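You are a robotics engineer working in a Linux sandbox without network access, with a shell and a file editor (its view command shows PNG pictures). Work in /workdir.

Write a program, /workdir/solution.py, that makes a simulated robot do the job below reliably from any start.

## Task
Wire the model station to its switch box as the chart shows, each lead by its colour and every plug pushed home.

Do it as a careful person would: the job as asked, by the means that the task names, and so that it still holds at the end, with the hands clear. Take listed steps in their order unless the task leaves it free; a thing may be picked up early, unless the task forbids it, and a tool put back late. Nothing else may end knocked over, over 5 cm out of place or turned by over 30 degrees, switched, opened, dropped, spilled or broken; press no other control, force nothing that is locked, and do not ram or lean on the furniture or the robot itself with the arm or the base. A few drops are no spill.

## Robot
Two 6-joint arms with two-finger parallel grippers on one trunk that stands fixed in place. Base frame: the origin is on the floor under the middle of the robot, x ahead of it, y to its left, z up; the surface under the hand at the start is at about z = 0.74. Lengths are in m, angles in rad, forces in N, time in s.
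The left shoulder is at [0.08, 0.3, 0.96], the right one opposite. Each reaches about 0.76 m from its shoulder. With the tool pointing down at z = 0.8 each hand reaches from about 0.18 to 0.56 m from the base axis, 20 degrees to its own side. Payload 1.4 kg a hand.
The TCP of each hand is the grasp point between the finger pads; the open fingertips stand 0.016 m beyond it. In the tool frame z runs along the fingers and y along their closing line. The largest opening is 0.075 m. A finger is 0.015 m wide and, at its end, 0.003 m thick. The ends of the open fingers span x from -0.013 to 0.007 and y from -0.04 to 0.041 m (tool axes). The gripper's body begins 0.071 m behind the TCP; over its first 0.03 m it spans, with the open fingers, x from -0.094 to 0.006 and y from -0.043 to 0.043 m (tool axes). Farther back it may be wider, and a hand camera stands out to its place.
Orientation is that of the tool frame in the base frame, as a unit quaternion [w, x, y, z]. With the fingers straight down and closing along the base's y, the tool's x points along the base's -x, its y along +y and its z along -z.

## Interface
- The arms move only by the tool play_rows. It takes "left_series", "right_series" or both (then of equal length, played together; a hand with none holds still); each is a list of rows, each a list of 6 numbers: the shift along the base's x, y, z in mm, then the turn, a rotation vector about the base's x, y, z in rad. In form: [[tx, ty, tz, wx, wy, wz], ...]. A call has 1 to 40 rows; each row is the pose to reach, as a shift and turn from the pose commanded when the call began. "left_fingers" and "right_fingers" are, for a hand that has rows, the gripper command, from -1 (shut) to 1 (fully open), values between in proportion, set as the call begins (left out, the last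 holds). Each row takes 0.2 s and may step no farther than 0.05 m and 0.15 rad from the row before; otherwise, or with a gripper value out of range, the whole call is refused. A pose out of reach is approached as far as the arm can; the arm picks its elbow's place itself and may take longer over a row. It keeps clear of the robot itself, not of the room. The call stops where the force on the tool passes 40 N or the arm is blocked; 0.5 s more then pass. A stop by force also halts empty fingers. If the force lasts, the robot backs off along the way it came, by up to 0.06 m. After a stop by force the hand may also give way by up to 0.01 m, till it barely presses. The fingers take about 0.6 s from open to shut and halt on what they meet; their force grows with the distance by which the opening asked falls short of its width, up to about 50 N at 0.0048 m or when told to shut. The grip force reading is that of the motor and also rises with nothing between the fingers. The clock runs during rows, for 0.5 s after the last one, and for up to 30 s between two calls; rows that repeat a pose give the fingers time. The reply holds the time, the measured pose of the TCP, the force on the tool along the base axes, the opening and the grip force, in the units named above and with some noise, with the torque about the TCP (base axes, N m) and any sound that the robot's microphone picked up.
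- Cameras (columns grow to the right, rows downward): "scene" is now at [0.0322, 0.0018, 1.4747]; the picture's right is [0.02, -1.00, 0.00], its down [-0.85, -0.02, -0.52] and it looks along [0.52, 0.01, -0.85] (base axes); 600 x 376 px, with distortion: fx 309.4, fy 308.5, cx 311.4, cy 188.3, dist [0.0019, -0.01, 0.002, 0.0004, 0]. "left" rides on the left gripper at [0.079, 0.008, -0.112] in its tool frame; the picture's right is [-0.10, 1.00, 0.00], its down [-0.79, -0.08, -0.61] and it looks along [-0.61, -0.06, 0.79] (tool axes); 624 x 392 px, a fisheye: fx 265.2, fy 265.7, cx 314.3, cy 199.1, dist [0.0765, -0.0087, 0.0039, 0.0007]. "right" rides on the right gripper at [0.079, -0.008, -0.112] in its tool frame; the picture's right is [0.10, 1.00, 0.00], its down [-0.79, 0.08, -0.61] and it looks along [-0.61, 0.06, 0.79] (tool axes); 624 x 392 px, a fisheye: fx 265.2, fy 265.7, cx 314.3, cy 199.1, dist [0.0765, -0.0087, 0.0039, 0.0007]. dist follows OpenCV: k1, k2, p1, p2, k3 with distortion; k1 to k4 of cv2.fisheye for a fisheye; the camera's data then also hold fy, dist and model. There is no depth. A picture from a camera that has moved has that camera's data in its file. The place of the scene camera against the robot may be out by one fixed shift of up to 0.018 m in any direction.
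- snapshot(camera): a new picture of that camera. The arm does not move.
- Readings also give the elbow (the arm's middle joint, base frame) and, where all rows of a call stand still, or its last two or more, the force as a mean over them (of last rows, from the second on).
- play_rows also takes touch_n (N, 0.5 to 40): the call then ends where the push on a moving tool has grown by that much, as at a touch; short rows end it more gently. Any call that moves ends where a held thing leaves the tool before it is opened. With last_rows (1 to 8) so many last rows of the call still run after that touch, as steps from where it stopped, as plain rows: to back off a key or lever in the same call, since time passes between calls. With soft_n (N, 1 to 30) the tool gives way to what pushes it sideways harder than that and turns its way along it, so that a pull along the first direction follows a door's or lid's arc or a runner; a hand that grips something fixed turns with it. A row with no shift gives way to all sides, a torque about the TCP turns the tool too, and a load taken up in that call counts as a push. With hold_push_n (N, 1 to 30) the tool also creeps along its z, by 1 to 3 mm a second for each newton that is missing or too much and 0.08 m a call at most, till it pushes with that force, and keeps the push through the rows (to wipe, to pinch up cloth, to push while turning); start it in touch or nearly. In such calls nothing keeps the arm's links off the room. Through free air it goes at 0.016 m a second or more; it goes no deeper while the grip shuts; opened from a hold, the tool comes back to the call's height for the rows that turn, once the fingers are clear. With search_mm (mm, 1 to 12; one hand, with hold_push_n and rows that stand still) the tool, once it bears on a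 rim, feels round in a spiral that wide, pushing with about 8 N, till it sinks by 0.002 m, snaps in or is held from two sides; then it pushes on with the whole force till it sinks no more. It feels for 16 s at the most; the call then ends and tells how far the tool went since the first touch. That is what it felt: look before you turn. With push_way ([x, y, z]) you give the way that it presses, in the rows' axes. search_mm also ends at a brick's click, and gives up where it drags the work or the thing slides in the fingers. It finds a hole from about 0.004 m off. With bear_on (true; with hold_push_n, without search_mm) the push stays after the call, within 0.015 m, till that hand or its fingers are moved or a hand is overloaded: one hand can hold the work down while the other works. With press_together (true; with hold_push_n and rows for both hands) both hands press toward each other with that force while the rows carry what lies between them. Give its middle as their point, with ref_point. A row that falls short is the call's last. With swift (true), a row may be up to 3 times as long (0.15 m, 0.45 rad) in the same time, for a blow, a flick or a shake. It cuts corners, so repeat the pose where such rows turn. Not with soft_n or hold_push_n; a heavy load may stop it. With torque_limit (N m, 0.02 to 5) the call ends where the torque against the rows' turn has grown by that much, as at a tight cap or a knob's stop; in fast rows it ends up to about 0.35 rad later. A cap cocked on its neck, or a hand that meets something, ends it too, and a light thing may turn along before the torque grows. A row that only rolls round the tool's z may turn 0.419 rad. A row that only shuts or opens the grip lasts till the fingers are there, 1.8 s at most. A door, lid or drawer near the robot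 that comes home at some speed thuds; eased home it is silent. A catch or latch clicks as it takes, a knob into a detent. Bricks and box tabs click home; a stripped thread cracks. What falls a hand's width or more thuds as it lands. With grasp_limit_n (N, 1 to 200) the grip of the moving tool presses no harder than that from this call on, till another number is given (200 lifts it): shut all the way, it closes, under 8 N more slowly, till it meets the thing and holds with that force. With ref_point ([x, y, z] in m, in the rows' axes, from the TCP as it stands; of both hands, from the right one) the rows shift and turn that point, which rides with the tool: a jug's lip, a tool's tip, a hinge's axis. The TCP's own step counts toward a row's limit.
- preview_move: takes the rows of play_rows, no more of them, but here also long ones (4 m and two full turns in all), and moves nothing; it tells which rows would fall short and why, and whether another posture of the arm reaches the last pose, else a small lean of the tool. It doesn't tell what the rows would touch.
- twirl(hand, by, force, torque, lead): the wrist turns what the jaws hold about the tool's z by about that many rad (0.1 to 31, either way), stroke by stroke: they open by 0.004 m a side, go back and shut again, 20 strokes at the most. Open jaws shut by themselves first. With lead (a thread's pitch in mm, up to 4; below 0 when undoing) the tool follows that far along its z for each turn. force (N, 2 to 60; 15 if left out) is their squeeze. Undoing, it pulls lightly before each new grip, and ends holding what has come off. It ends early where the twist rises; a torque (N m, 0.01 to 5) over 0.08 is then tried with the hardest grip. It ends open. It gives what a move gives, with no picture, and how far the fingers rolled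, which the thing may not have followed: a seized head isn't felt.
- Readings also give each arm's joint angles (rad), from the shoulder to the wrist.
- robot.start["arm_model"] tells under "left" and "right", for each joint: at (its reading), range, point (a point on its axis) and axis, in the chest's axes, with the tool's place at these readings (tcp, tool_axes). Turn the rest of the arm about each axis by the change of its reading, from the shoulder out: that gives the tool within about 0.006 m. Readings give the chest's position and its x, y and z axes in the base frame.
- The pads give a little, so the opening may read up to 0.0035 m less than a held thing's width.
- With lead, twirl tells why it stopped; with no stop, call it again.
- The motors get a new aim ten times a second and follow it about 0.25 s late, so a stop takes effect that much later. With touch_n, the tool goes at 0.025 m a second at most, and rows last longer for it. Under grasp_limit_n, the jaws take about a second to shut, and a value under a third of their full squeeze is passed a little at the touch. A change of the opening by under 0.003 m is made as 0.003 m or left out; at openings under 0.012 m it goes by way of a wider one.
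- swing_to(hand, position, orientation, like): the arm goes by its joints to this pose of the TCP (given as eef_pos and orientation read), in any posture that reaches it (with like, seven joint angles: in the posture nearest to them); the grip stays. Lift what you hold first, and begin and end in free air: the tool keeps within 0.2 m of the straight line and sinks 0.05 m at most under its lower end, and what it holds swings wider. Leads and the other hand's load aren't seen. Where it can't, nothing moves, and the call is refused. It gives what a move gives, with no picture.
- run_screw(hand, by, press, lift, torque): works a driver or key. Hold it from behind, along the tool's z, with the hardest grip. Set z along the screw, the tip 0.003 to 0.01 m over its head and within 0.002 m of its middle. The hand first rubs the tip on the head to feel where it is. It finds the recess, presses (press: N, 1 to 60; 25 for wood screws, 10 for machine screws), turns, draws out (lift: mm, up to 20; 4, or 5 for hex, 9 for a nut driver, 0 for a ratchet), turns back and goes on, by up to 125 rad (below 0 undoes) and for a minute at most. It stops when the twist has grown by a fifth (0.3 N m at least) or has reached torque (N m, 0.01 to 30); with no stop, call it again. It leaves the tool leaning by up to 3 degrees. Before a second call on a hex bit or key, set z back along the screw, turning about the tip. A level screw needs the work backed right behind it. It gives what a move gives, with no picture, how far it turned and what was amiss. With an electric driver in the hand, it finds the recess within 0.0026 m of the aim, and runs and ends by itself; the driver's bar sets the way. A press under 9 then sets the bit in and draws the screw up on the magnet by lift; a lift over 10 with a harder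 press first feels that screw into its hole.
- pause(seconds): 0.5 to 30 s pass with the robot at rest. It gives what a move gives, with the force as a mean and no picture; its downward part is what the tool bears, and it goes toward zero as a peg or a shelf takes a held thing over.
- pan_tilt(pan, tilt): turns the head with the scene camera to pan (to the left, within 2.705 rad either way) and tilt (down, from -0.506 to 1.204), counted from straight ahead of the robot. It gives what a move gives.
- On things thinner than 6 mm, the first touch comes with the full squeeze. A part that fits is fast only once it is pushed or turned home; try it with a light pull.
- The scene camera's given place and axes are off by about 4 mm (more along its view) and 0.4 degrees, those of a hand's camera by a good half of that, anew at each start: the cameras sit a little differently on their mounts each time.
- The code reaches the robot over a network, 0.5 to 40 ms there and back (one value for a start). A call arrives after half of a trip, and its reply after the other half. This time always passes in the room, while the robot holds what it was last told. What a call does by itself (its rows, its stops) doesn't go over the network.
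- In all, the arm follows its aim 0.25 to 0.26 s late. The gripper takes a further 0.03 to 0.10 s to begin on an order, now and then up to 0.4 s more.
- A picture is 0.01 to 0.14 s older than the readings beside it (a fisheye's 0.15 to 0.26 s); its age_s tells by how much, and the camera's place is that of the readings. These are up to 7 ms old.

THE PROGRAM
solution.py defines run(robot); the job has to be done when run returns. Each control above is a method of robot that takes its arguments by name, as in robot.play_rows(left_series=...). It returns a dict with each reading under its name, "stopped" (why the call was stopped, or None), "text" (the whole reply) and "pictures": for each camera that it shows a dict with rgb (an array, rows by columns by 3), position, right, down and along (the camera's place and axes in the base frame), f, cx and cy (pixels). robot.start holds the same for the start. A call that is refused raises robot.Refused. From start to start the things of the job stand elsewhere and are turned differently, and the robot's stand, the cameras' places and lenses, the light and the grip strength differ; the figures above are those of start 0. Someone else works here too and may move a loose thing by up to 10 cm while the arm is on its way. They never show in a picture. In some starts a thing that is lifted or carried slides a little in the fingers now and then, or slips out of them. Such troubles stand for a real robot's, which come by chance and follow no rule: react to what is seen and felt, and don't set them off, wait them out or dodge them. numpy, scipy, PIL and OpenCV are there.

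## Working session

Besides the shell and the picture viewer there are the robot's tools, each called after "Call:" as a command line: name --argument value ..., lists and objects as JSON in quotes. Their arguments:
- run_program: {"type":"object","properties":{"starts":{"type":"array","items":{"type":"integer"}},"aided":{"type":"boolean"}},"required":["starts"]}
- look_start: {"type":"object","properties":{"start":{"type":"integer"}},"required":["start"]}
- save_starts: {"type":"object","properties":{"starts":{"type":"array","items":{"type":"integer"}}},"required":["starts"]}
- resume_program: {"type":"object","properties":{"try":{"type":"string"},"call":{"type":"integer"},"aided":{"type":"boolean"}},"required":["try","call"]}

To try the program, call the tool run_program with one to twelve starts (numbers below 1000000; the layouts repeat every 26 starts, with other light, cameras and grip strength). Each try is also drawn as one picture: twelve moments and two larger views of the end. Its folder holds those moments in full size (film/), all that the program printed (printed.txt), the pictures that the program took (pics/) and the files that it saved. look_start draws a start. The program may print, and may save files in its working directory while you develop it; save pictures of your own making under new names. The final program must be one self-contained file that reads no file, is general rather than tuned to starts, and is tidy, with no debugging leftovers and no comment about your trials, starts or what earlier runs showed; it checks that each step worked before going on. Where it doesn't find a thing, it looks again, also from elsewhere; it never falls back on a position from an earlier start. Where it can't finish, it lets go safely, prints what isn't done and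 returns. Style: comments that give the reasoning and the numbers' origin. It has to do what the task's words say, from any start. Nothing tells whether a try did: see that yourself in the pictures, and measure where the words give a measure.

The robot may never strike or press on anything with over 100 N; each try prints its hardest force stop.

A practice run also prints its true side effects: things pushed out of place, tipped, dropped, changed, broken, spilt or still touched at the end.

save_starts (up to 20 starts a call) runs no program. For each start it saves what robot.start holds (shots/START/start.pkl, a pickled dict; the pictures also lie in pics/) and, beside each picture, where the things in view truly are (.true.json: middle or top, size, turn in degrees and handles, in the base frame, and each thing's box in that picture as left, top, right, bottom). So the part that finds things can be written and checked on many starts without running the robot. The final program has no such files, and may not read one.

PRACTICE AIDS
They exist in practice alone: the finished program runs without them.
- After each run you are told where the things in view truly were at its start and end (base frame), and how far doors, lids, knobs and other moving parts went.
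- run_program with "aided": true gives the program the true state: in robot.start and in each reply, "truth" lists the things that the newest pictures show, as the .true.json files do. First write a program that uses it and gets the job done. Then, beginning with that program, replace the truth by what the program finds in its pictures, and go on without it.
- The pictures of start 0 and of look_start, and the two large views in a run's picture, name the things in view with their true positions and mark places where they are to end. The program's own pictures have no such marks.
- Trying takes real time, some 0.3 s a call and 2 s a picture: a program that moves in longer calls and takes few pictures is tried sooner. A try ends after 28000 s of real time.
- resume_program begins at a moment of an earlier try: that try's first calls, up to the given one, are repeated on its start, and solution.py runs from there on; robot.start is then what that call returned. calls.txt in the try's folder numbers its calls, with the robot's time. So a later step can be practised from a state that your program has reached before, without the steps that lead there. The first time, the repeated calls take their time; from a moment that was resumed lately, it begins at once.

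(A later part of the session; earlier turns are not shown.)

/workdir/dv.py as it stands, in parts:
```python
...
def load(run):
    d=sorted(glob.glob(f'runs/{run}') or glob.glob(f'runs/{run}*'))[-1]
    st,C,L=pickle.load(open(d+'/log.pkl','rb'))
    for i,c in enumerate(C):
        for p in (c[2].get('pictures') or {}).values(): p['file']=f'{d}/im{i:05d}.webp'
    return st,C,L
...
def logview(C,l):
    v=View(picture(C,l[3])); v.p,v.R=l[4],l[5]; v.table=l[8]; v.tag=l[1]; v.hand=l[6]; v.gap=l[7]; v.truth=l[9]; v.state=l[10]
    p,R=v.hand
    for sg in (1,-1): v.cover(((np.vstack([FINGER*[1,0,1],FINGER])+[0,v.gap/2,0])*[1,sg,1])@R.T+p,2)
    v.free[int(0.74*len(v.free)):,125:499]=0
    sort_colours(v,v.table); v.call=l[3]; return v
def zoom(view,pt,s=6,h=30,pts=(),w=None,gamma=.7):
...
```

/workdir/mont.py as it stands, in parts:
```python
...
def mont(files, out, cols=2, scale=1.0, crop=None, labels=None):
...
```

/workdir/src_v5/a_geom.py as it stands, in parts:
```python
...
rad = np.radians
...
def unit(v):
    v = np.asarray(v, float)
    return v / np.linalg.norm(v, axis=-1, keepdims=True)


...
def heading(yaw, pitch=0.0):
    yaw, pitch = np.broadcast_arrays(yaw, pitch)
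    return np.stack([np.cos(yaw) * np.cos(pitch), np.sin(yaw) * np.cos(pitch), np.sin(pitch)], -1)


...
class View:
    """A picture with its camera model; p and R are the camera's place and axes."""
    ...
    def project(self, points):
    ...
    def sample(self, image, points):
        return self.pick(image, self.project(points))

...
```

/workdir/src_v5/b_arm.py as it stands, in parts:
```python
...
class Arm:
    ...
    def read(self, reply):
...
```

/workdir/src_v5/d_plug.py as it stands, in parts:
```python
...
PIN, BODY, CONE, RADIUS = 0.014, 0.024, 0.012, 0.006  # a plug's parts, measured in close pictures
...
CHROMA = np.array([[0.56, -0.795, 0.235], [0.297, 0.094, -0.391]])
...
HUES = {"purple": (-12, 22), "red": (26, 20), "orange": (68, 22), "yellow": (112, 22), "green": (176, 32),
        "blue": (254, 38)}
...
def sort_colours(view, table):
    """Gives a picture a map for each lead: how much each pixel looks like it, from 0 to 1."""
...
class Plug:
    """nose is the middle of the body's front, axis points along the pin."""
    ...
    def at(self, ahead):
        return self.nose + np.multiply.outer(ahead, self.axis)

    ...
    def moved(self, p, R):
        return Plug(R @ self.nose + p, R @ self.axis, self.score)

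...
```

View /workdir/v/a.png

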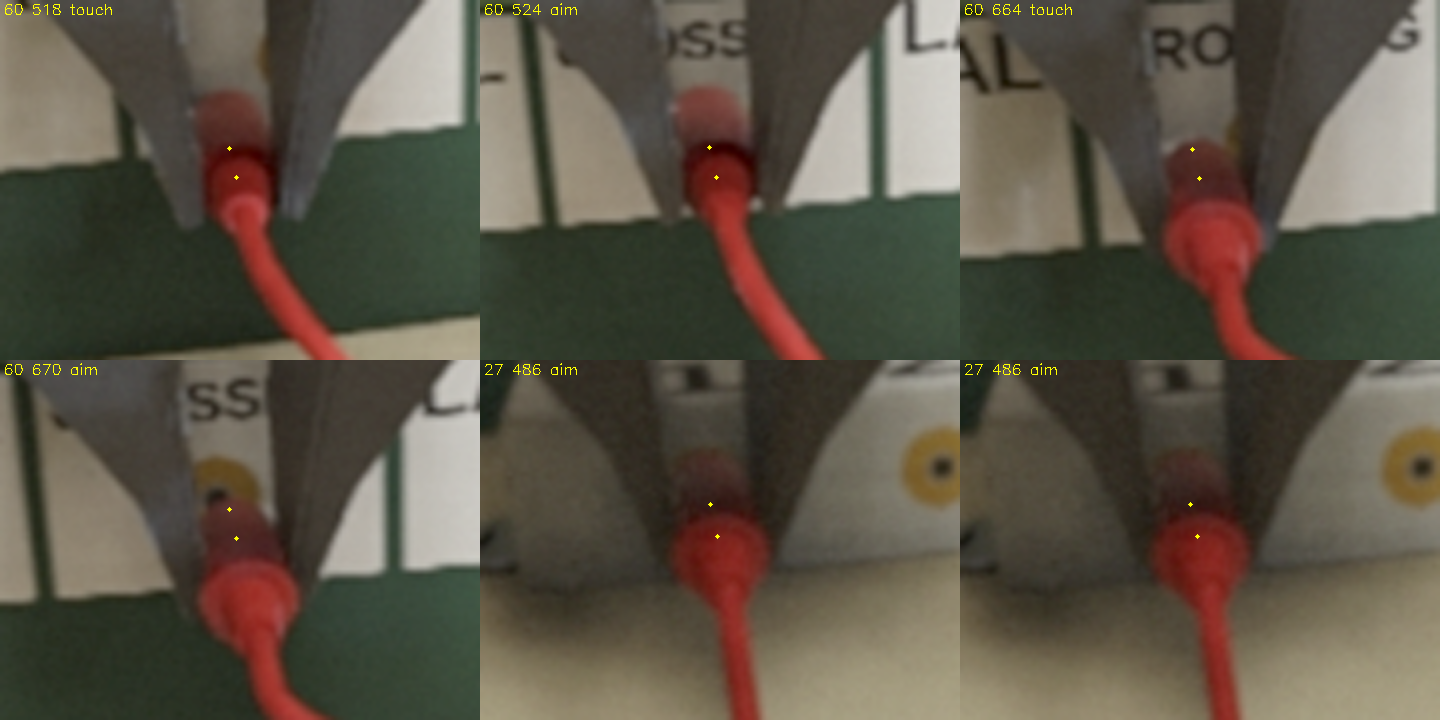

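```bash
cd /workdir && cat > t82.py <<'E'
# collect touch cases
from dv import *
import re
cases=[]
for d in sorted(glob.glob('runs/019_*')+glob.glob('runs/02[0-9]_*')):
    run=d[5:]
    try: st,C,L=load(run)
    except Exception as e: print(run,e); continue
    lines=open(d+'/dev.txt').read().split('\n')
    V={l[3]:l for l in L if l[0]=='view'}
    for H in [l for l in L if l[0]=='held' and l[1]=='touch']:
        k=[i for i,s in enumerate(lines) if s.startswith(f"{H[3]+1} nose")]
        if not k: continue
        k=k[0]
        a=re.findall(r'\[([^\]]*)\]',lines[k]); before=np.array(a[0].split(),float)
        pokes=[];ok=None
        for s in lines[k+1:]:
            if ' poke ' in s: pokes.append([np.array(x.split(),float) for x in re.findall(r'\[([^\]]*)\]',s)])
            elif ' push ' in s: ok=True;break
            elif s.startswith('!') or ' grip ' in s: ok=False;break
        try: v=logview(C,V[H[3]])
        except Exception as e: continue
        touch=np.array(re.findall(r'\[([^\]]*)\]',lines[k-1])[0].split(),float) if ' touch ' in lines[k-1] else None
        u=np.round(v.project(Plug(before,H[5]).moved(*v.hand).nose)).astype(int)
        v.rgb=v.rgb.astype(np.uint8); del v.maps, v.shares, v.tone, v.clutter, v.free
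        x0,y0=u[0]-60,u[1]-60
        v.rgb=v.rgb[y0:y0+120,x0:x0+120].copy(); v.c=v.c-[x0,y0]
        cases.append(dict(run=run,call=H[3],colour=H[2],before=before,after=H[4],axis=H[5],v=v.__dict__,pokes=pokes,ok=ok,touch=touch))
pickle.dump(cases,open('touch.pkl','wb')); print(len(cases))
for c in cases:
    if len(c['pokes'])>2 or np.linalg.norm(c['after']-c['before'])>0.004:
        print(c['run'],c['call'],c['colour'],((c['after']-c['before'])*1000).round(1),c['touch'],len(c['pokes']),c['ok'],c['pokes'][-1][3] if c['pokes'] else '')
E
python t82.py
```

```text
279
019_start26 441 red [-0.6  0.1 -0.3] [ 0.5 14.  -1.9] 3 True [8.8 1.8 0.2]
019_start26 617 blue [-3.6 -0.6  8.5] [-6.8 15.1 -4.3] 1 True [ 7.2 -2.   0.7]
019_start28 165 purple [-4.7  0.5  9.7] [-7.4 13.4 -5.4] 1 True [8.4 0.1 0.6]
019_start28 390 orange [-2.2  1.2  0.5] [-1.2 15.1 -2.3] 3 True [5.2 1.1 0.6]
019_start28 905 green [-0.6  0.1 -0.7] [-0.5 16.9 -1.3] 3 True [8.6 1.  2.3]
019_start29 203 purple [ 0.4 -0.3 -1. ] [  1.6 -14.4  -0.7] 7 True [ 5.2 -1.6  2.2]
019_start29 875 blue [ 2.6  0.4 -3.2] [ 4.2 15.9  1.5] 1 True [7.  2.6 1.5]
019_start30 90 purple [ 1.8  1.  -3.6] [ 3.9 15.9  0.7] 1 True [ 7.9  0.9 -0.6]
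019_start30 623 blue [ 1.2 -0.  -2.7] [ 3.9 15.   1.3] 5 True [6.5 1.  1.8]
019_start34 737 green [-3.9 -0.3  4.3] [-3.  16.4 -0.6] 1 True [10.4  1.  -0.3]
019_start40 282 orange [-2.1  0.7  4.1] [ -2.3 -17.6  -0.5] 1 True [ 9.5 -1.5 -0.4]
019_start40 625 blue [ 3.3  0.7 -6.4] [ 5.6 13.9  0.3] 1 True [ 8.2 -0.5 -0.2]
019_start40 677 blue [ 1.9 -0.2 -4.6] [ 3.8 13.9  1.4] 1 True [ 8.4 -1.8 -0.3]
019_start42 134 purple [-3.4  0.2  5.1] [-2.1 14.2 -0.7] 1 True [ 8.2  0.2 -0.4]
019_start47 142 purple [-2.4  0.4  3.3] [-2.4 16.3 -3.3] 1 True [11.   1.8 -0.4]
019_start47 370 orange [-1.  -0.   0.5] [ 0.1 15.9 -2.7] 10 False [-0.6  1.3  2.1]
020_start27 141 purple [ 1.4 -0.6 -2.9] [  3.5 -14.9   0.3] 3 True [10.7 -3.3  1.1]
020_start27 480 red [2.7 0.2 5. ] [ -0.  -13.8  -1.3] 10 False [-0.   1.2  1.4]
020_start27 733 yellow [2.4 0.2 5.1] [-0.  16.4 -1.3] 10 False [ 0.3 -0.4 -1.4]
020_start27 1001 green [ 1.  -0.8  4.2] [ 0.  15.3 -0.2] 4 True [ 9.7  1.1 -3.9]
020_start27 1084 green [ 0.6 -0.3 -4.7] [ 4.6 16.3  1.5] 1 True [9.1 1.6 0.1]
020_start27 1141 blue [-1.6  1.4 -1.7] [-1.2 15.7 -0.7] 6 True [8.4 2.1 2.7]
020_start27 1256 blue [ 0.2  0.5 -4.7] [ 3.4 15.1  0.1] 1 True [10.7  1.3  1.6]
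020_start33 192 black [-3.7  0.5  2.1] [ -3.5 -16.9  -3. ] 1 True [ 8.7 -0.5  0.6]
020_start33 296 orange [-2.  -1.  -1.9] [  0.  -15.3  -0.9] 5 True [ 8.3 -2.3  0.6]
020_start33 387 orange [ 0.6  0.4 -4.5] [ 3.2 14.7 -0.3] 1 True [ 8.6 -0.3  0.5]
020_start35 377 orange [ 5.9  1.1 -3. ] [ 6.  14.9  1.1] 3 True [ 5.  -1.6  1.9]
020_start38 233 purple [3.  0.8 3. ] [  1.8 -17.   -1.1] 1 True [ 6.  -0.8 -1.6]
020_start38 555 red [-3.7  0.8  4.4] [-4.7 16.  -5.1] 1 True [ 8.5  0.5 -0.2]
020_start38 890 blue [ 3.3  0.7 -5.5] [ 6.8 13.4  2.3] 1 True [12.   0.8  0.3]
020_start54 215 purple [ 1.1 -0.4 -4.4] [  4.4 -15.2   1.3] 1 True [ 8.6 -0.9  0.2]
020_start54 676 yellow [-0.4  1.3 -0.3] [ 0.4 16.4 -0.3] 8 True [6.4 1.  0.7]
020_start60 518 red [-1.6 -1.8 12.6] [-7.3 16.1 -5.6] 10 False [ 0.4  0.2 -4.1]
020_start60 771 yellow [ 0.7 -0.5 -4.5] [  4.1 -15.    1.1] 1 True [ 8.8  1.1 -0.4]
020_start60 877 green [ 0.2 -0.8 -3.9] [ 3.9 14.2  0.6] 1 True [ 8.9  1.6 -0.1]
020_start68 444 red [-1.8  1.2  0.9] [ -0.1 -12.8  -0.4] 3 True [9.3 0.2 1.3]
020_start71 720 green [ 2.4 -0.6 -5.7] [ 2.9 14.8 -1.1] 10 False [0.3 0.8 1.9]
020_start71 878 green [ 1.2 -0.7 -1.1] [ 1.8 14.8 -0.5] 10 False [ 1.  -2.2 -2.4]
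020_start73 144 purple [-2.7  1.2  6.8] [-4.7 15.8 -3.9] 1 True [ 8.3  2.2 -0.1]
020_start73 1019 blue [ 1.   0.3 -1.4] [ 2.2 14.6 -0.1] 10 True [5.1 3.5 2.4]
```

```bash
cd /workdir && cat > t83.py <<'E'
from dv import *
cases=pickle.load(open('touch.pkl','rb'))
def mk(c):
    v=View.__new__(View); v.__dict__=dict(c['v']); v.rgb=v.rgb.astype(np.float32); v.free=np.ones(v.rgb.shape[:2],np.uint8); sort_colours(v,v.table); return v
def rim(v,pl):
    top=unit(v.p-pl.nose-pl.axis*((v.p-pl.nose)@pl.axis)); side=np.cross(top,pl.axis)
    return [pl.nose+RADIUS*(np.cos(a)*top+np.sin(a)*side) for a in rad([-50,0,50])]
if __name__=='__main__':
    sel=[c for c in cases if len(c['pokes'])>2]
    ims=[];labs=[]
    for c in sel:
        v=mk(c); pl=Plug(c['after'],c['axis']).moved(*v.hand)
        ims.append(zoom(v,Plug(c['before'],c['axis']).moved(*v.hand).nose,4,36,rim(v,pl),30)); labs.append(f"{c['run'][-2:]} {c['call']} p{len(c['pokes'])}")
    mont(ims,'v/a.png',6,1,labels=labs)
E
python t83.py
```

```text
(no output)
```

View /workdir/v/a.png

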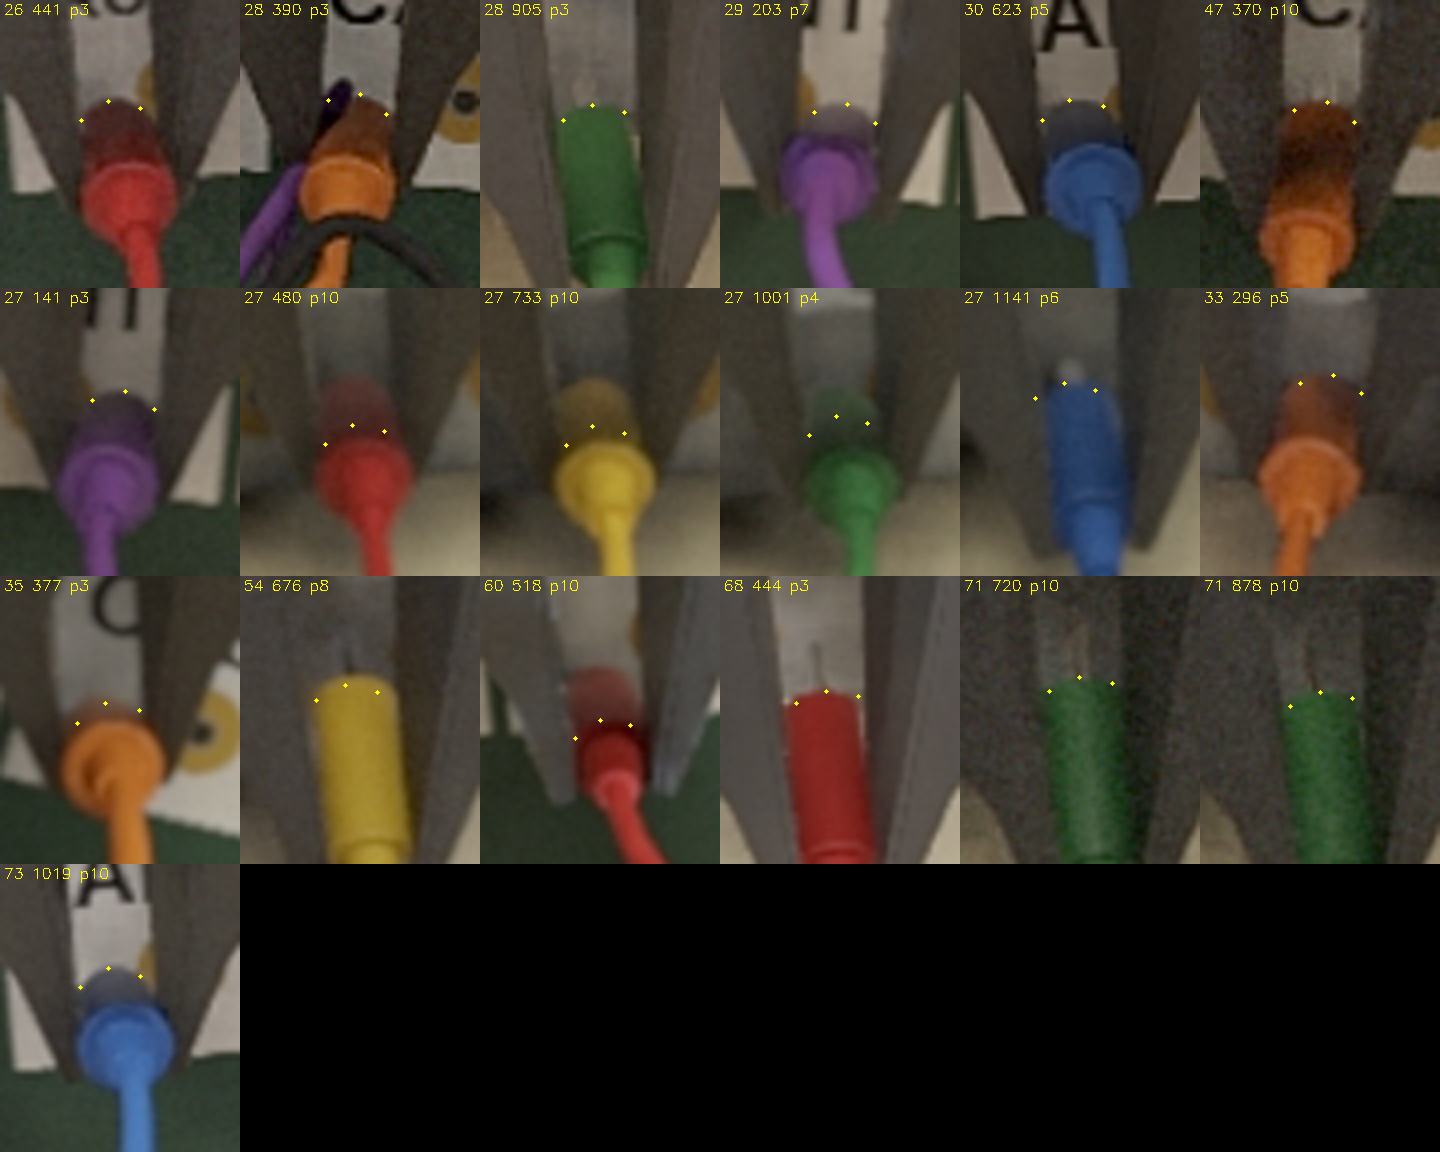

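```bash
cd /workdir && cat > t84.py <<'E'
from t83 import *
def truth(c):
    v=c['v']; pl=Plug(c['before'],c['axis']).moved(*v['hand'])
    T=[t for t in v['truth'] or [] if c['colour']+' plug' in t['name'] and np.linalg.norm(np.array(t['centre'])-pl.middle)<0.02]
    return T[0] if T else None
if __name__=='__main__':
    print(truth(cases[5]))
    R=[]
    for c in cases:
        t=truth(c)
        if t:
            pl=Plug(c['after'],c['axis']).moved(*c['v']['hand'])
            R.append([t['tilt'],np.degrees(pl.pitch),len(c['pokes']),c['pokes'][-1][3][2] if c['pokes'] and c['ok'] else np.nan])
            if abs(t['tilt']-90)>4 or len(c['pokes'])>2: print(c['run'],c['call'],c['colour'],np.round(R[-1],1),t.get('turn'),t.get('yaw'))
    R=np.array(R); print(len(R),np.percentile(R[:,0],[5,25,50,75,95]),np.percentile(R[:,1],[5,25,50,75,95]))
E
python t84.py
```

```text
{'name': 'red plug', 'centre': [0.395, 0.11, 0.758], 'size': [0.012, 0.012, 0.05], 'yaw': 86.0, 'tilt': 90, 'foot_top_z': [0.751, 0.765]}
019_start26 441 red [90.  -0.4  3.   0.2] None 91.0
019_start28 390 orange [89.  -0.7  3.   0.6] None 95.0
019_start28 835 blue [81.   0.2  1.   2.3] None 30.0
019_start28 905 green [89.  -0.8  3.   2.3] None 75.0
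019_start29 875 blue [83.  -0.1  1.   1.5] None 55.0
019_start30 623 blue [83.   0.1  5.   1.8] None 54.0
019_start47 370 orange [106.   -0.6  10.    nan] None 0.0
020_start27 480 red [89.  -0.7 10.   nan] None -87.0
020_start27 733 yellow [90.  -0.5 10.   nan] None 86.0
020_start27 1001 green [90.  -0.3  4.  -3.9] None 6.0
020_start27 1141 blue [89.  -1.   6.   2.7] None -86.0
020_start33 296 orange [90.  -0.3  5.   0.6] None -102.0
020_start35 377 orange [79.   0.5  3.   1.9] None 66.0
020_start54 676 yellow [103.   -0.7   8.    0.7] None 139.0
020_start60 518 red [88.  -2.1 10.   nan] None -78.0
020_start68 444 red [89.  -0.7  3.   1.3] None 69.0
020_start71 720 green [114.   -0.1  10.    nan] None -42.0
020_start71 878 green [107.    0.2  10.    nan] None -22.0
020_start73 1019 blue [81.   0.1 10.   2.4] None 44.0
198 [87. 89. 90. 90. 91.] [-1.0404 -0.6414 -0.3726 -0.1024  0.2975]
```

```bash
cd /workdir && cat > t85.py <<'E'
from t84 import *
def find_held(view, colour, plug, W=dict(chroma=1.5,prior=14,rear=1.0,cap=0.25)):
    logs = np.log(view.shares + 0.1)
    own = -logs.max(-1) if colour == "black" else logs @ (CHROMA.T @ heading(rad(HUES[colour][0]))[:2]) * W['chroma']
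    own = (own - np.log(view.shares.min(-1) + 0.3)).astype(np.float32)
    top = unit(view.p - plug.nose - plug.axis * ((view.p - plug.nose) @ plug.axis))
    side = np.cross(top, plug.axis)
    def step(image, middles, degrees):
        out = np.cos(rad(degrees))[:, None] * top + np.sin(rad(degrees))[:, None] * side
        return np.subtract(*(view.sample(image, middles[..., None, :] + (RADIUS + d) * out) for d in (-0.0008, 0.0008)))
    aside, higher = np.arange(-0.00125, 0.0013, 0.00025), np.arange(-0.006, 0.0061, 0.00025)
    noses = (plug.nose + aside[:, None, None] * side + higher[:, None] * top).reshape(-1, 3)
    front = np.tanh(step(own, noses, np.arange(-50, 51, 5)) / W['cap']).mean(-1)
    beyond = view.sample(view.maps[colour], noses[:, None] + np.arange(0.008, 0.0105, 0.0005)[:, None] * top).mean(-1)
    pitches = rad(np.arange(-25, 26))
    axes = heading(plug.yaw, plug.pitch + pitches)
    k=np.argsort(beyond-front)[:60]
    edges = step(logs, noses[k, None] - BODY * axes, np.r_[np.arange(-150, 151, 10)])
    rear = np.tanh(np.linalg.norm(edges, axis=-1) / W['cap'] / 2).mean(-1)
    total = (front-beyond)[k, None] + W['rear'] * rear - 0.1 * (pitches / rad(W['prior'])) ** 2
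    i, j = np.unravel_index(total.argmax(), total.shape)
    return Plug(noses[k[i]], axes[j], front[k[i]])
if __name__=='__main__':
    R=[];ims=[];labs=[]
    t0=time.time()
    for c in cases:
        v=mk(c); t=truth(c)
        g=Plug(c['before'],c['axis']).moved(*v.hand); pl=find_held(v,c['colour'],g)
        old=Plug(c['after'],c['axis']).moved(*v.hand)
        d=v.project(pl.nose)-v.project(old.nose)
        ang=np.degrees(np.arccos(unit(g.nose-v.p)@g.axis))
        R.append([t['tilt']-90 if t else np.nan,np.degrees(pl.pitch),*d,ang,pl.score])
        if abs(R[-1][0]-R[-1][1])>4 or np.abs(d).max()>1.5 or len(c['pokes'])>2 or abs(R[-1][1])>4:
            print(c['run'],c['call'],c['colour'],np.round(R[-1],1),len(c['pokes']))
            ims.append(zoom(v,g.nose,3,36,rim(v,pl)+rim(v,Plug(pl.at(-BODY),pl.axis)),26)); labs.append(f"{c['run'][-2:]} {c['call']} p{len(c['pokes'])}")
    R=np.array(R); e=R[:,1]-R[:,0]
    for lo,hi in((0,30),(30,45),(45,90)):
        m=(R[:,4]>lo)&(R[:,4]<=hi); print(lo,m.sum(),np.nanpercentile(e[m],[2,16,50,84,98]))
    print(R[:,2:4].mean(0),time.time()-t0)
    mont(ims[:45],'v/a.png',9,1,labels=labs[:45])
E
python t85.py
```

```text
019_start26 441 red [ 0.  -0.4 -0.4  0.1 21.4  1. ] 3
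019_start26 836 black [  nan -16.3   0.2   1.3  20.2   1. ] 1
019_start28 390 orange [-1.   0.3 -0.5  0.3 20.7  0.8] 3
019_start28 835 blue [-9.  -6.8  0.1  0.4 20.9  1. ] 1
019_start28 905 green [-1.   3.2 -0.  -0.3 42.9  1. ] 3
019_start29 203 purple [ nan -9.5  0.4  0.1 21.   0.8] 7
019_start29 408 orange [ 0.   4.6  0.1 -0.5 43.2  1. ] 1
019_start29 875 blue [-7.  -7.1  0.4 -0.1 19.8  0.9] 1
019_start29 1087 black [ nan -4.8 -0.   0.1 20.9  1. ] 1
019_start30 623 blue [-7.  -4.9 -0.4  0.1 21.7  0.8] 5
019_start34 526 yellow [ 0.   4.7  0.   0.3 48.5  1. ] 1
019_start34 737 green [-1.   1.6 -1.8 -0.1 47.6  0.9] 1
019_start40 93 purple [ nan  5.   0.5 -0.5 42.5  1. ] 1
019_start47 191 purple [ nan -5.4 -0.1  0.3 21.   0.9] 1
019_start47 370 orange [16.  14.4 -0.2 -0.9 20.   1. ] 10
019_start47 666 red [-4.   2.6 -0.4  0.  42.8  1. ] 2
020_start27 141 purple [ nan -2.   0.4  0.1 20.9  0.9] 3
020_start27 480 red [-1.   1.3  2.3 12.  21.2  0.7] 10
020_start27 733 yellow [ 0.  -2.5  2.1  8.9 21.5  0.5] 10
020_start27 1001 green [ 0.   0.7  1.   6.7 20.8  0.5] 4
020_start27 1141 blue [-1.  -1.  -2.   0.3 37.6  0.8] 6
020_start31 332 orange [ 0.   6.8  0.  -0.  29.3  1. ] 1
020_start32 144 purple [ nan -8.1  0.8  0.2 20.2  0.8] 1
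020_start32 635 green [-1.   0.3  2.4  2.6 37.7  0.7] 1
020_start33 244 black [  nan -17.5  -0.1   0.9  21.7   1. ] 1
020_start33 296 orange [ 0.   0.7  1.2  0.2 22.   0.9] 5
020_start35 377 orange [-11.   -5.5  -0.1  -0.3  21.7   0.9] 3
020_start37 363 orange [-1.   3.2  0.4  0.4 37.1  1. ] 1
020_start38 233 purple [ nan -6.3 -1.3  4.  20.5  0.6] 1
020_start38 343 black [  nan -16.2  -0.3   1.4  21.    1. ] 1
020_start54 215 purple [ nan -4.8 -0.4 -0.1 20.7  1. ] 1
020_start54 676 yellow [13.  -2.7 -0.8  3.5 42.8  0.9] 8
020_start54 895 green [-1.  -2.9  0.6  4.3 21.1  0.5] 2
020_start54 1036 blue [-1.  -1.6  0.6  2.6 21.2  0.5] 1
020_start60 258 black [  nan -16.9   0.6   1.3  21.6   1. ] 1
020_start60 518 red [-2.  -2.1  2.  12.4 20.   0.9] 10
020_start68 115 purple [ nan  4.4  0.8 -0.2 48.4  1. ] 1
020_start68 270 black [ nan  3.   0.1  1.5 21.1  1. ] 1
020_start68 326 orange [ 0.   5.3  0.8  0.1 48.3  1. ] 2
020_start68 444 red [-1.   0.3  0.   0.3 54.9  1. ] 3
020_start71 462 red [ 0.   7.  -1.2  0.2 48.4  1. ] 1
020_start71 568 yellow [-2.   2.6 -0.4  0.3 49.   0.9] 1
020_start71 720 green [24.  -0.1 -0.4  0.1 48.3  0.9] 10
020_start71 878 green [17.   8.2 -0.8  0.4 48.   0.9] 10
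020_start73 193 purple [ nan -5.3 -0.1  0.4 21.1  1. ] 1
020_start73 301 black [  nan -16.5  -0.    1.9  21.4   1. ] 1
020_start73 1019 blue [-9.  -7.9 -0.  -0.  21.3  0.9] 10
0 217 [-1.1376 -0.2422  0.5975  1.4105  2.9014]
30 28 [-9.473   0.2202  2.4089  4.1205  5.7605]
45 34 [-17.0822  -0.9837   0.9592   3.4003   6.2132]
[0.0608 0.37  ] 6.970595121383667
```

View /workdir/v/a.png

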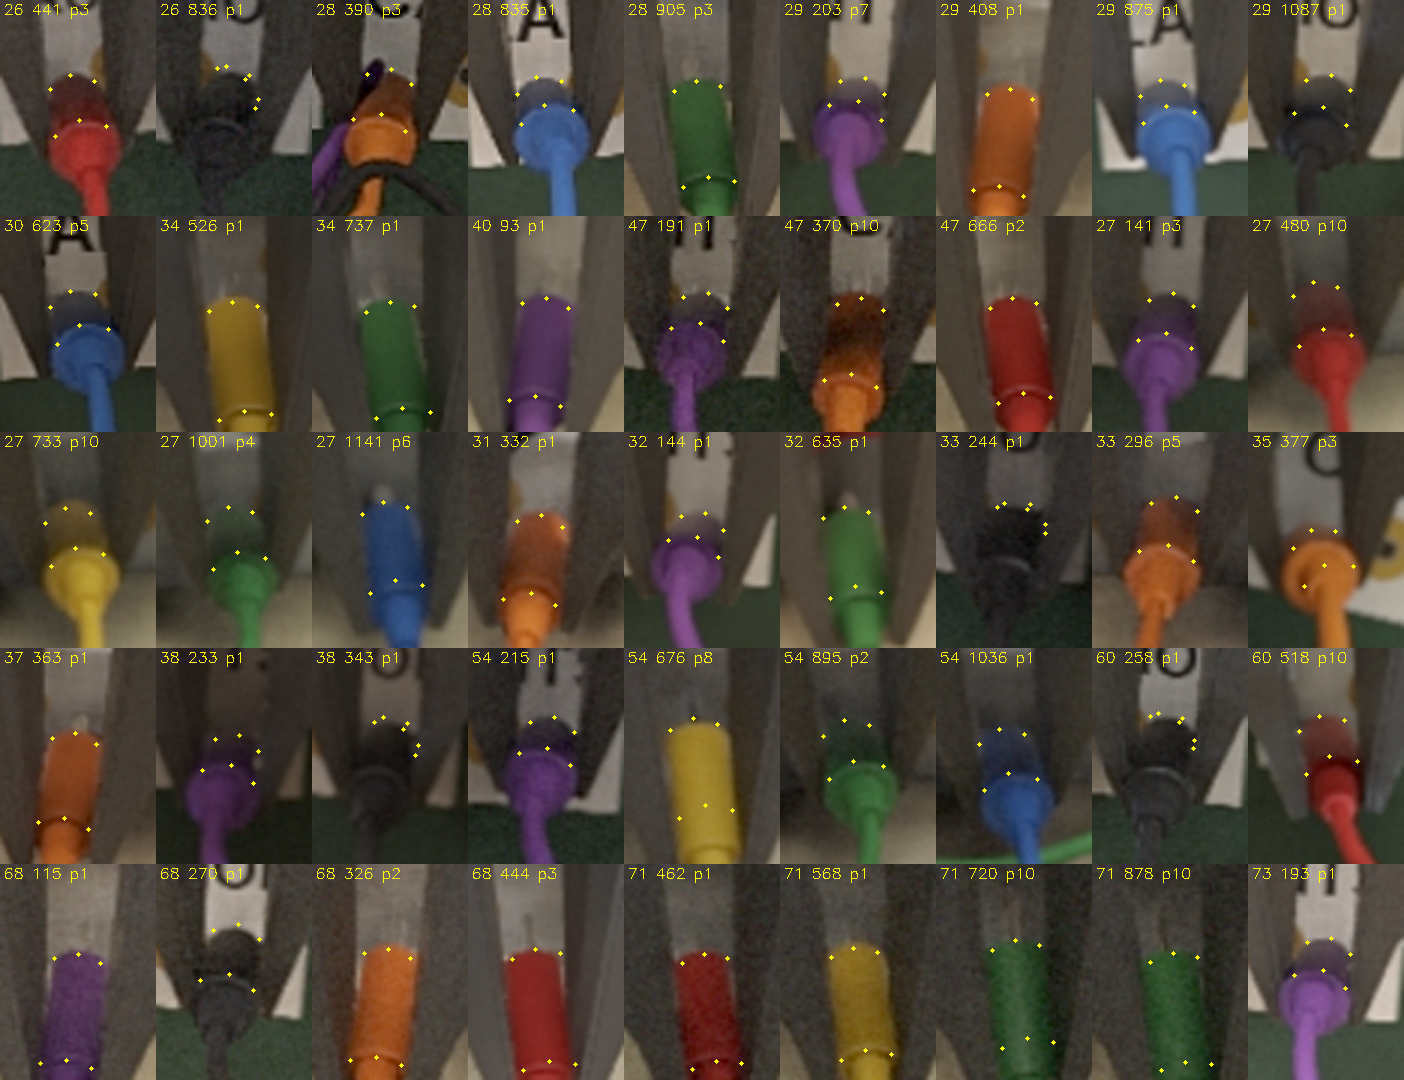

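```bash
cd /workdir && cat > t85.py <<'E'
from t84 import *
W=dict(chroma=1.5,prior=20,rear=1.0,cap=0.3,cone=0.5,body=0.024,lo=-12)
for a in sys.argv[1:]: k,x=a.split('='); W[k]=float(x)
def find_held(view, colour, plug):
    logs = np.log(view.shares + 0.1)
    own = -logs.max(-1) if colour == "black" else logs @ (CHROMA.T @ heading(rad(HUES[colour][0]))[:2]) * W['chroma']
    own = (own - np.log(view.shares.min(-1) + 0.3)).astype(np.float32)
    top = unit(view.p - plug.nose - plug.axis * ((view.p - plug.nose) @ plug.axis))
    side = np.cross(top, plug.axis)
    def step(image, middles, degrees, radius=RADIUS):
        out = np.cos(rad(degrees))[:, None] * top + np.sin(rad(degrees))[:, None] * side
        return np.subtract(*(view.sample(image, middles[..., None, :] + (radius + d) * out) for d in (-0.0008, 0.0008)))
    aside, higher = np.arange(-0.00125, 0.0013, 0.00025), np.arange(-0.006, 0.0061, 0.00025)
    noses = (plug.nose + aside[:, None, None] * side + higher[:, None] * top).reshape(-1, 3)
    front = np.tanh(step(own, noses, np.arange(-50, 51, 5)) / W['cap']).mean(-1)
    beyond = view.sample(view.maps[colour], noses[:, None] + np.arange(0.008, 0.0105, 0.0005)[:, None] * top).mean(-1)
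    nose=noses[np.argmax(front-beyond+0.3*step(own, noses, np.arange(-50, 51, 5)).mean(-1))]
    pitches = rad(np.arange(W['lo'], 26))
    axes = heading(plug.yaw + rad(np.arange(-3,3.1))[:,None], plug.pitch + pitches)
    edges = step(logs, nose - W['body'] * axes, np.r_[np.arange(-150, 151, 10)])
    rear = np.tanh(np.linalg.norm(edges, axis=-1) / W['cap'] / 2).mean(-1)
    cone=np.mean([np.tanh(step(own, nose-(W['body']+f*CONE)*axes, np.array([-90,90]), 0.0044-0.0018*f)/W['cap']).mean(-1) for f in (0.5,0.7,0.9)]
                 +[np.tanh(step(own, nose-W['body']*axes, np.array([-a,a]))/W['cap']).mean(-1) for a in (110,120,130)],0)
    total = W['rear'] * rear +W['cone']*cone - 0.1 * (pitches / rad(W['prior'])) ** 2
    return Plug(nose, axes.reshape(-1,3)[total.argmax()], front.max())
if __name__=='__main__':
    R=[];ims=[];labs=[]
    t0=time.time()
    for c in cases:
        v=mk(c); t=truth(c)
        g=Plug(c['before'],c['axis']).moved(*v.hand)
        old=Plug(c['after'],c['axis']).moved(*v.hand)
        ray=g.nose-v.p; ray-=v.hand[1][:,1]*(ray@v.hand[1][:,1]); g.nose=g.nose+ray*((old.nose-g.nose)@g.axis)/(ray@g.axis)
        pl=find_held(v,c['colour'],g)
        d=v.project(pl.nose)-v.project(old.nose)
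        ang=np.degrees(np.arccos(unit(g.nose-v.p)@g.axis))
        R.append([t['tilt']-90 if t else np.nan,np.degrees(pl.pitch),*d,ang,pl.score])
        if abs(R[-1][0]-R[-1][1])>4 or np.abs(d).max()>2.5 or abs(R[-1][1])>4:
            print(c['run'],c['call'],c['colour'],np.round(R[-1],1),len(c['pokes']))
            ims.append(zoom(v,g.nose,3,40,rim(v,pl)+rim(v,Plug(pl.at(-BODY),pl.axis)),26)); labs.append(f"{c['run'][-2:]} {c['call']} p{len(c['pokes'])}")
    R=np.array(R); e=R[:,1]-R[:,0]
    for lo,hi in((0,30),(30,45),(45,90)):
        m=(R[:,4]>lo)&(R[:,4]<=hi); print(lo,m.sum(),np.nanpercentile(e[m],[2,16,50,84,98]))
    print(np.median(R[:,2:4],0),time.time()-t0)
    mont(ims[:45],'v/a.png',9,1,labels=labs[:45])
E
python t85.py; python t85.py cone=1 prior=30 | tail -4;  python t85.py body=0.025 | tail -4
```

```text
019_start28 835 blue [-9.  -6.8 -0.2  0.1 20.9  0.9] 1
019_start28 905 green [-1.   4.2  0.5 -0.1 42.9  0.9] 3
019_start29 203 purple [ nan -5.5  0.1 -0.  21.   0.8] 7
019_start29 408 orange [ 0.   5.6  0.   0.1 43.2  1. ] 1
019_start29 875 blue [-7.  -7.1 -0.3 -0.4 19.8  0.8] 1
019_start29 1087 black [ nan -4.8  0.1  0.1 20.9  0.9] 1
019_start30 518 yellow [-1.   6.4  0.1  0.4 21.1  1. ] 1
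019_start30 623 blue [-7.  -5.9 -0.8 -0.3 21.7  0.8] 5
019_start34 295 orange [ 0.   6.3  0.3  0.1 20.7  1. ] 1
019_start34 443 red [-3.   1.2  0.1 -0.1 20.5  1. ] 1
019_start34 526 yellow [ 0.   5.7  0.1  0.3 48.5  0.9] 1
019_start40 93 purple [ nan  7.  -0.6 -0.  42.5  1. ] 1
019_start40 282 orange [-1.   4.2 -0.3  0.6 35.8  0.9] 1
019_start47 191 purple [ nan -5.4 -0.2 -0.1 21.   0.8] 1
019_start47 370 orange [16.  17.4  0.3  0.  20.   1. ] 10
019_start47 666 red [-4.   2.6  0.  -0.1 42.8  1. ] 2
020_start27 268 black [ nan -7.2  0.1 -0.  20.9  1. ] 1
020_start27 324 orange [ 1.   4.3  0.2  0.  20.6  0.8] 1
020_start27 375 orange [ 0.   5.   0.1  0.  21.3  1. ] 1
020_start27 480 red [-1.   1.3  2.4 12.  21.2  0.7] 10
020_start27 733 yellow [ 0.  -1.5  1.4  9.4 21.5  0.7] 10
020_start27 944 yellow [ 0.   8.4  0.  -0.1 21.2  0.9] 1
020_start27 1001 green [ 0.   1.7  0.7  6.8 20.8  0.4] 4
020_start31 332 orange [ 0.   6.8 -0.  -0.  29.3  0.9] 1
020_start32 144 purple [ nan -5.1  0.4  0.1 20.2  0.8] 1
020_start32 311 orange [-1.   3.4  0.3  0.4 28.9  0.9] 1
020_start32 362 orange [ 0.   6.7  0.1  0.1 20.7  1. ] 1
020_start32 581 yellow [ 0.   8.8 -0.5  0.  25.3  0.9] 1
020_start32 635 green [-1.   2.3  2.7  2.9 37.7  0.7] 1
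020_start33 137 purple [ nan -6.6 -0.6 -0.9 22.3  0.7] 1
020_start35 377 orange [-11.   -5.5  -0.9  -0.9  21.8   0.8] 3
020_start37 363 orange [-1.   5.2 -1.9  1.  37.1  0.9] 1
020_start37 511 red [ 0.   4.1 -0.6  0.1 20.8  1. ] 1
020_start37 616 yellow [-1.   7.  -0.7 -0.2 20.5  1. ] 1
020_start38 233 purple [ nan -6.3 -1.5  3.6 20.5  0.6] 1
020_start38 447 orange [-1.   6.7  0.4  0.1 20.9  0.9] 1
020_start38 555 red [-2.   3.2  0.2  0.4 20.7  1. ] 1
020_start38 611 yellow [-1.   3.4  0.1  0.6 37.7  0.9] 1
020_start38 662 yellow [-1.   7.  -0.1  0.5 20.9  1. ] 1
020_start38 717 green [-1.   3.9  0.7  0.1 37.5  0.9] 2
020_start54 457 orange [ 0.   4.  -0.2 -0.  20.8  1. ] 1
020_start54 676 yellow [13.   6.3  0.2  0.8 42.8  0.8] 8
020_start54 827 yellow [-4.  -4.8  0.  -0.4 21.2  0.9] 1
020_start54 895 green [-1.  -2.9  0.8  4.3 21.1  0.5] 2
020_start54 1036 blue [-1.  -0.6  0.8  3.  21.2  0.4] 1
020_start60 379 orange [ 0.   5.1 -0.3 -0.  21.6  1. ] 1
020_start60 518 red [-2.  -0.1  2.2 13.1 20.   0.9] 10
020_start60 721 yellow [-1.   4.7  0.2  0.8 48.1  0.8] 1
020_start60 771 yellow [ 1.   7.5 -0.4 -0.2 21.8  0.9] 1
020_start71 406 orange [-1.   5.5 -0.   0.1 21.2  1. ] 1
020_start71 462 red [ 0.   6.   0.4 -0.  48.4  1. ] 1
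020_start71 663 yellow [ 3.  10.   0.2 -0.  20.4  1. ] 1
020_start71 720 green [24.   6.9  0.  -0.2 48.3  0.9] 10
020_start71 878 green [17.   7.2  0.3  0.2 48.   0.9] 10
020_start73 193 purple [ nan -5.3  0.2  0.1 21.1  0.9] 1
020_start73 1019 blue [-9.  -7.9 -0.2 -0.4 21.3  0.9] 10
0 217 [-1.5141 -0.0951  0.9006  2.4748  8.0142]
30 28 [-3.8389  0.5652  2.4089  5.1936  6.4029]
45 34 [-13.7622  -0.01     1.3295   3.4657   5.8832]
[0.0167 0.0525] 2.600959062576294
0 217 [-1.4049  0.333   1.7041  5.4113  8.6744]
30 28 [-3.2389  0.5652  2.0084  4.3633  6.4029]
45 34 [-10.0822  -0.01     1.3295   2.9831   5.7127]
[0.0167 0.0525] 2.6334609985351562
0 217 [-2.416  -1.1021 -0.1763  1.2773  6.4293]
30 28 [-6.4389 -1.4348  0.4089  2.3633  3.9286]
45 34 [-15.0022  -3.3025  -1.7576   0.3686   2.1555]
[0.0167 0.0525] 2.756183385848999
```

```bash
cd /workdir && sed -i 's/rad(np.arange(-3,3.1))/rad(np.arange(-W["yaw"],W["yaw"]+.1))/; s/lo=-12)/lo=-12,yaw=3)/' t85.py && for o in "cone=0 body=0.0245" "cone=0 body=0.0245 yaw=0" "cone=0 body=0.0245 cap=0.15" "cone=0 body=0.0245 cap=0.15 prior=30" "cone=0 body=0.0245 cap=0.08 prior=30"; do echo $o; python t85.py $o | tail -4|head -3; done;  python t85.py cone=0 body=0.0245 cap=0.2 prior=25
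```

```text
cone=0 body=0.0245
0 217 [-1.608  -0.8216 -0.1051  0.9015  2.6181]
30 28 [-6.273  -0.4561  2.8843  4.4806  7.1061]
45 34 [-21.7022  -1.818    0.7936   4.7849   7.1443]
cone=0 body=0.0245 yaw=0
0 217 [-1.608  -0.8216 -0.1409  0.9791  2.7831]
30 28 [-13.473   -0.4964   1.4089   4.4806   9.5222]
45 34 [-15.2222  -1.6578  -0.4401   1.4003  12.0343]
cone=0 body=0.0245 cap=0.15
0 217 [-1.6402 -0.7321 -0.0201  0.8887  2.7831]
30 28 [-2.673  -0.4964  1.4089  3.7822  5.1605]
45 34 [-20.2422  -1.818   -0.364    3.8251   4.9706]
cone=0 body=0.0245 cap=0.15 prior=30
0 217 [-1.6402 -0.7321 -0.0002  0.8887  2.7831]
30 28 [-2.073  -0.3686  2.9292  4.4987  8.1197]
45 34 [-18.4822  -1.6294  -0.0688   4.391    9.7421]
cone=0 body=0.0245 cap=0.08 prior=30
0 217 [-1.8431 -0.7703 -0.0512  0.8887  3.2315]
30 28 [-1.0639 -0.4911  2.9292  4.4987  6.726 ]
45 34 [-13.8422  -1.4133  -0.4348   2.0734  10.7559]
019_start28 835 blue [-9.  -7.8 -0.2  0.1 20.9  1. ] 1
019_start29 203 purple [  nan -10.5   0.1  -0.   21.    0.9] 7
019_start29 875 blue [-7.  -7.1 -0.2  0.  19.8  0.9] 1
019_start29 981 green [ 0.   7.5  0.4 -0.3 35.9  1. ] 1
019_start29 1087 black [ nan -5.8  0.1  0.1 20.9  1. ] 1
019_start30 623 blue [-7.  -5.9 -0.8 -0.3 21.7  0.9] 5
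019_start34 381 red [ 1.   6.1  0.3 -0.1 48.5  1. ] 1
019_start34 526 yellow [ 0.   8.7  0.1  0.3 48.5  1. ] 1
019_start34 633 blue [-1.   4.2  0.2  0.  48.2  1. ] 1
019_start34 737 green [-1.   3.6  0.1  0.2 47.6  1. ] 1
019_start40 93 purple [ nan 13.  -0.6 -0.  42.5  1. ] 1
019_start40 282 orange [-1.   3.2 -0.3  0.6 35.8  1. ] 1
019_start42 134 purple [ nan  4.8 -0.6  0.3 48.5  1. ] 1
019_start47 191 purple [ nan -6.4 -0.2 -0.1 21.   0.9] 1
019_start47 370 orange [16.  15.4  0.3  0.  20.   1. ] 10
019_start47 666 red [-4.   1.6  0.  -0.1 42.8  1. ] 2
020_start27 480 red [-1.   0.3  2.  12.1 21.2  0.9] 10
020_start27 733 yellow [ 0.  -2.5  1.4  9.4 21.5  0.8] 10
020_start27 1001 green [ 0.   0.7  0.7  6.8 20.8  0.6] 4
020_start31 332 orange [ 0.   5.8 -0.  -0.  29.3  1. ] 1
020_start32 144 purple [ nan -9.1  0.5 -0.3 20.2  1. ] 1
020_start32 635 green [-1.   0.3  2.7  2.9 37.7  0.8] 1
020_start33 137 purple [ nan -6.6 -1.  -1.  22.3  0.8] 1
020_start35 377 orange [-11.   -8.5  -0.9  -0.9  21.8   0.9] 3
020_start35 854 blue [ 1.  10.7  0.4 -0.3 48.9  1. ] 2
020_start37 171 purple [ nan -4.9 -0.2 -0.1 21.6  1. ] 1
020_start37 363 orange [-1.   3.2  0.2  0.4 37.1  1. ] 1
020_start38 233 purple [ nan -7.3 -1.5  3.6 20.5  0.7] 1
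020_start38 555 red [-2.   3.2  0.2  0.4 20.7  1. ] 1
020_start54 215 purple [ nan -5.8 -0.1 -0.4 20.7  1. ] 1
020_start54 676 yellow [13.   9.3  0.2  0.8 42.8  0.9] 8
020_start54 827 yellow [-4.  -5.8  0.  -0.4 21.2  1. ] 1
020_start54 895 green [-1.  -3.9  0.8  4.3 21.1  0.6] 2
020_start54 1036 blue [-1.  -1.6  0.7  2.6 21.2  0.6] 1
020_start60 518 red [-2.  -1.1  2.2 13.1 20.   1. ] 10
020_start68 115 purple [ nan 11.4 -0.5 -0.  48.4  1. ] 1
020_start68 326 orange [ 0.   4.3 -0.1  0.3 48.3  1. ] 2
020_start71 244 black [ nan  7.2 -0.6  0.4 55.8  1. ] 1
020_start71 462 red [ 0.   4.   0.4 -0.  48.4  1. ] 1
020_start71 720 green [24.  -6.1  0.  -0.2 48.3  1. ] 10
020_start71 878 green [17.  12.2  0.3  0.2 48.   1. ] 10
020_start71 1035 green [ 0.   5.3  0.4 -0.  48.5  1. ] 1
020_start73 193 purple [ nan -6.3  0.2  0.1 21.1  1. ] 1
020_start73 1019 blue [-9.  -8.9 -0.2 -0.4 21.3  1. ] 10
0 217 [-1.6702 -0.7321 -0.0286  0.9015  2.6181]
30 28 [-2.673  -0.4561  2.4619  4.1193  6.7419]
45 34 [-18.4822  -1.1236   0.7885   5.1629   9.2821]
[0.0167 0.0509] 2.5874030590057373
```

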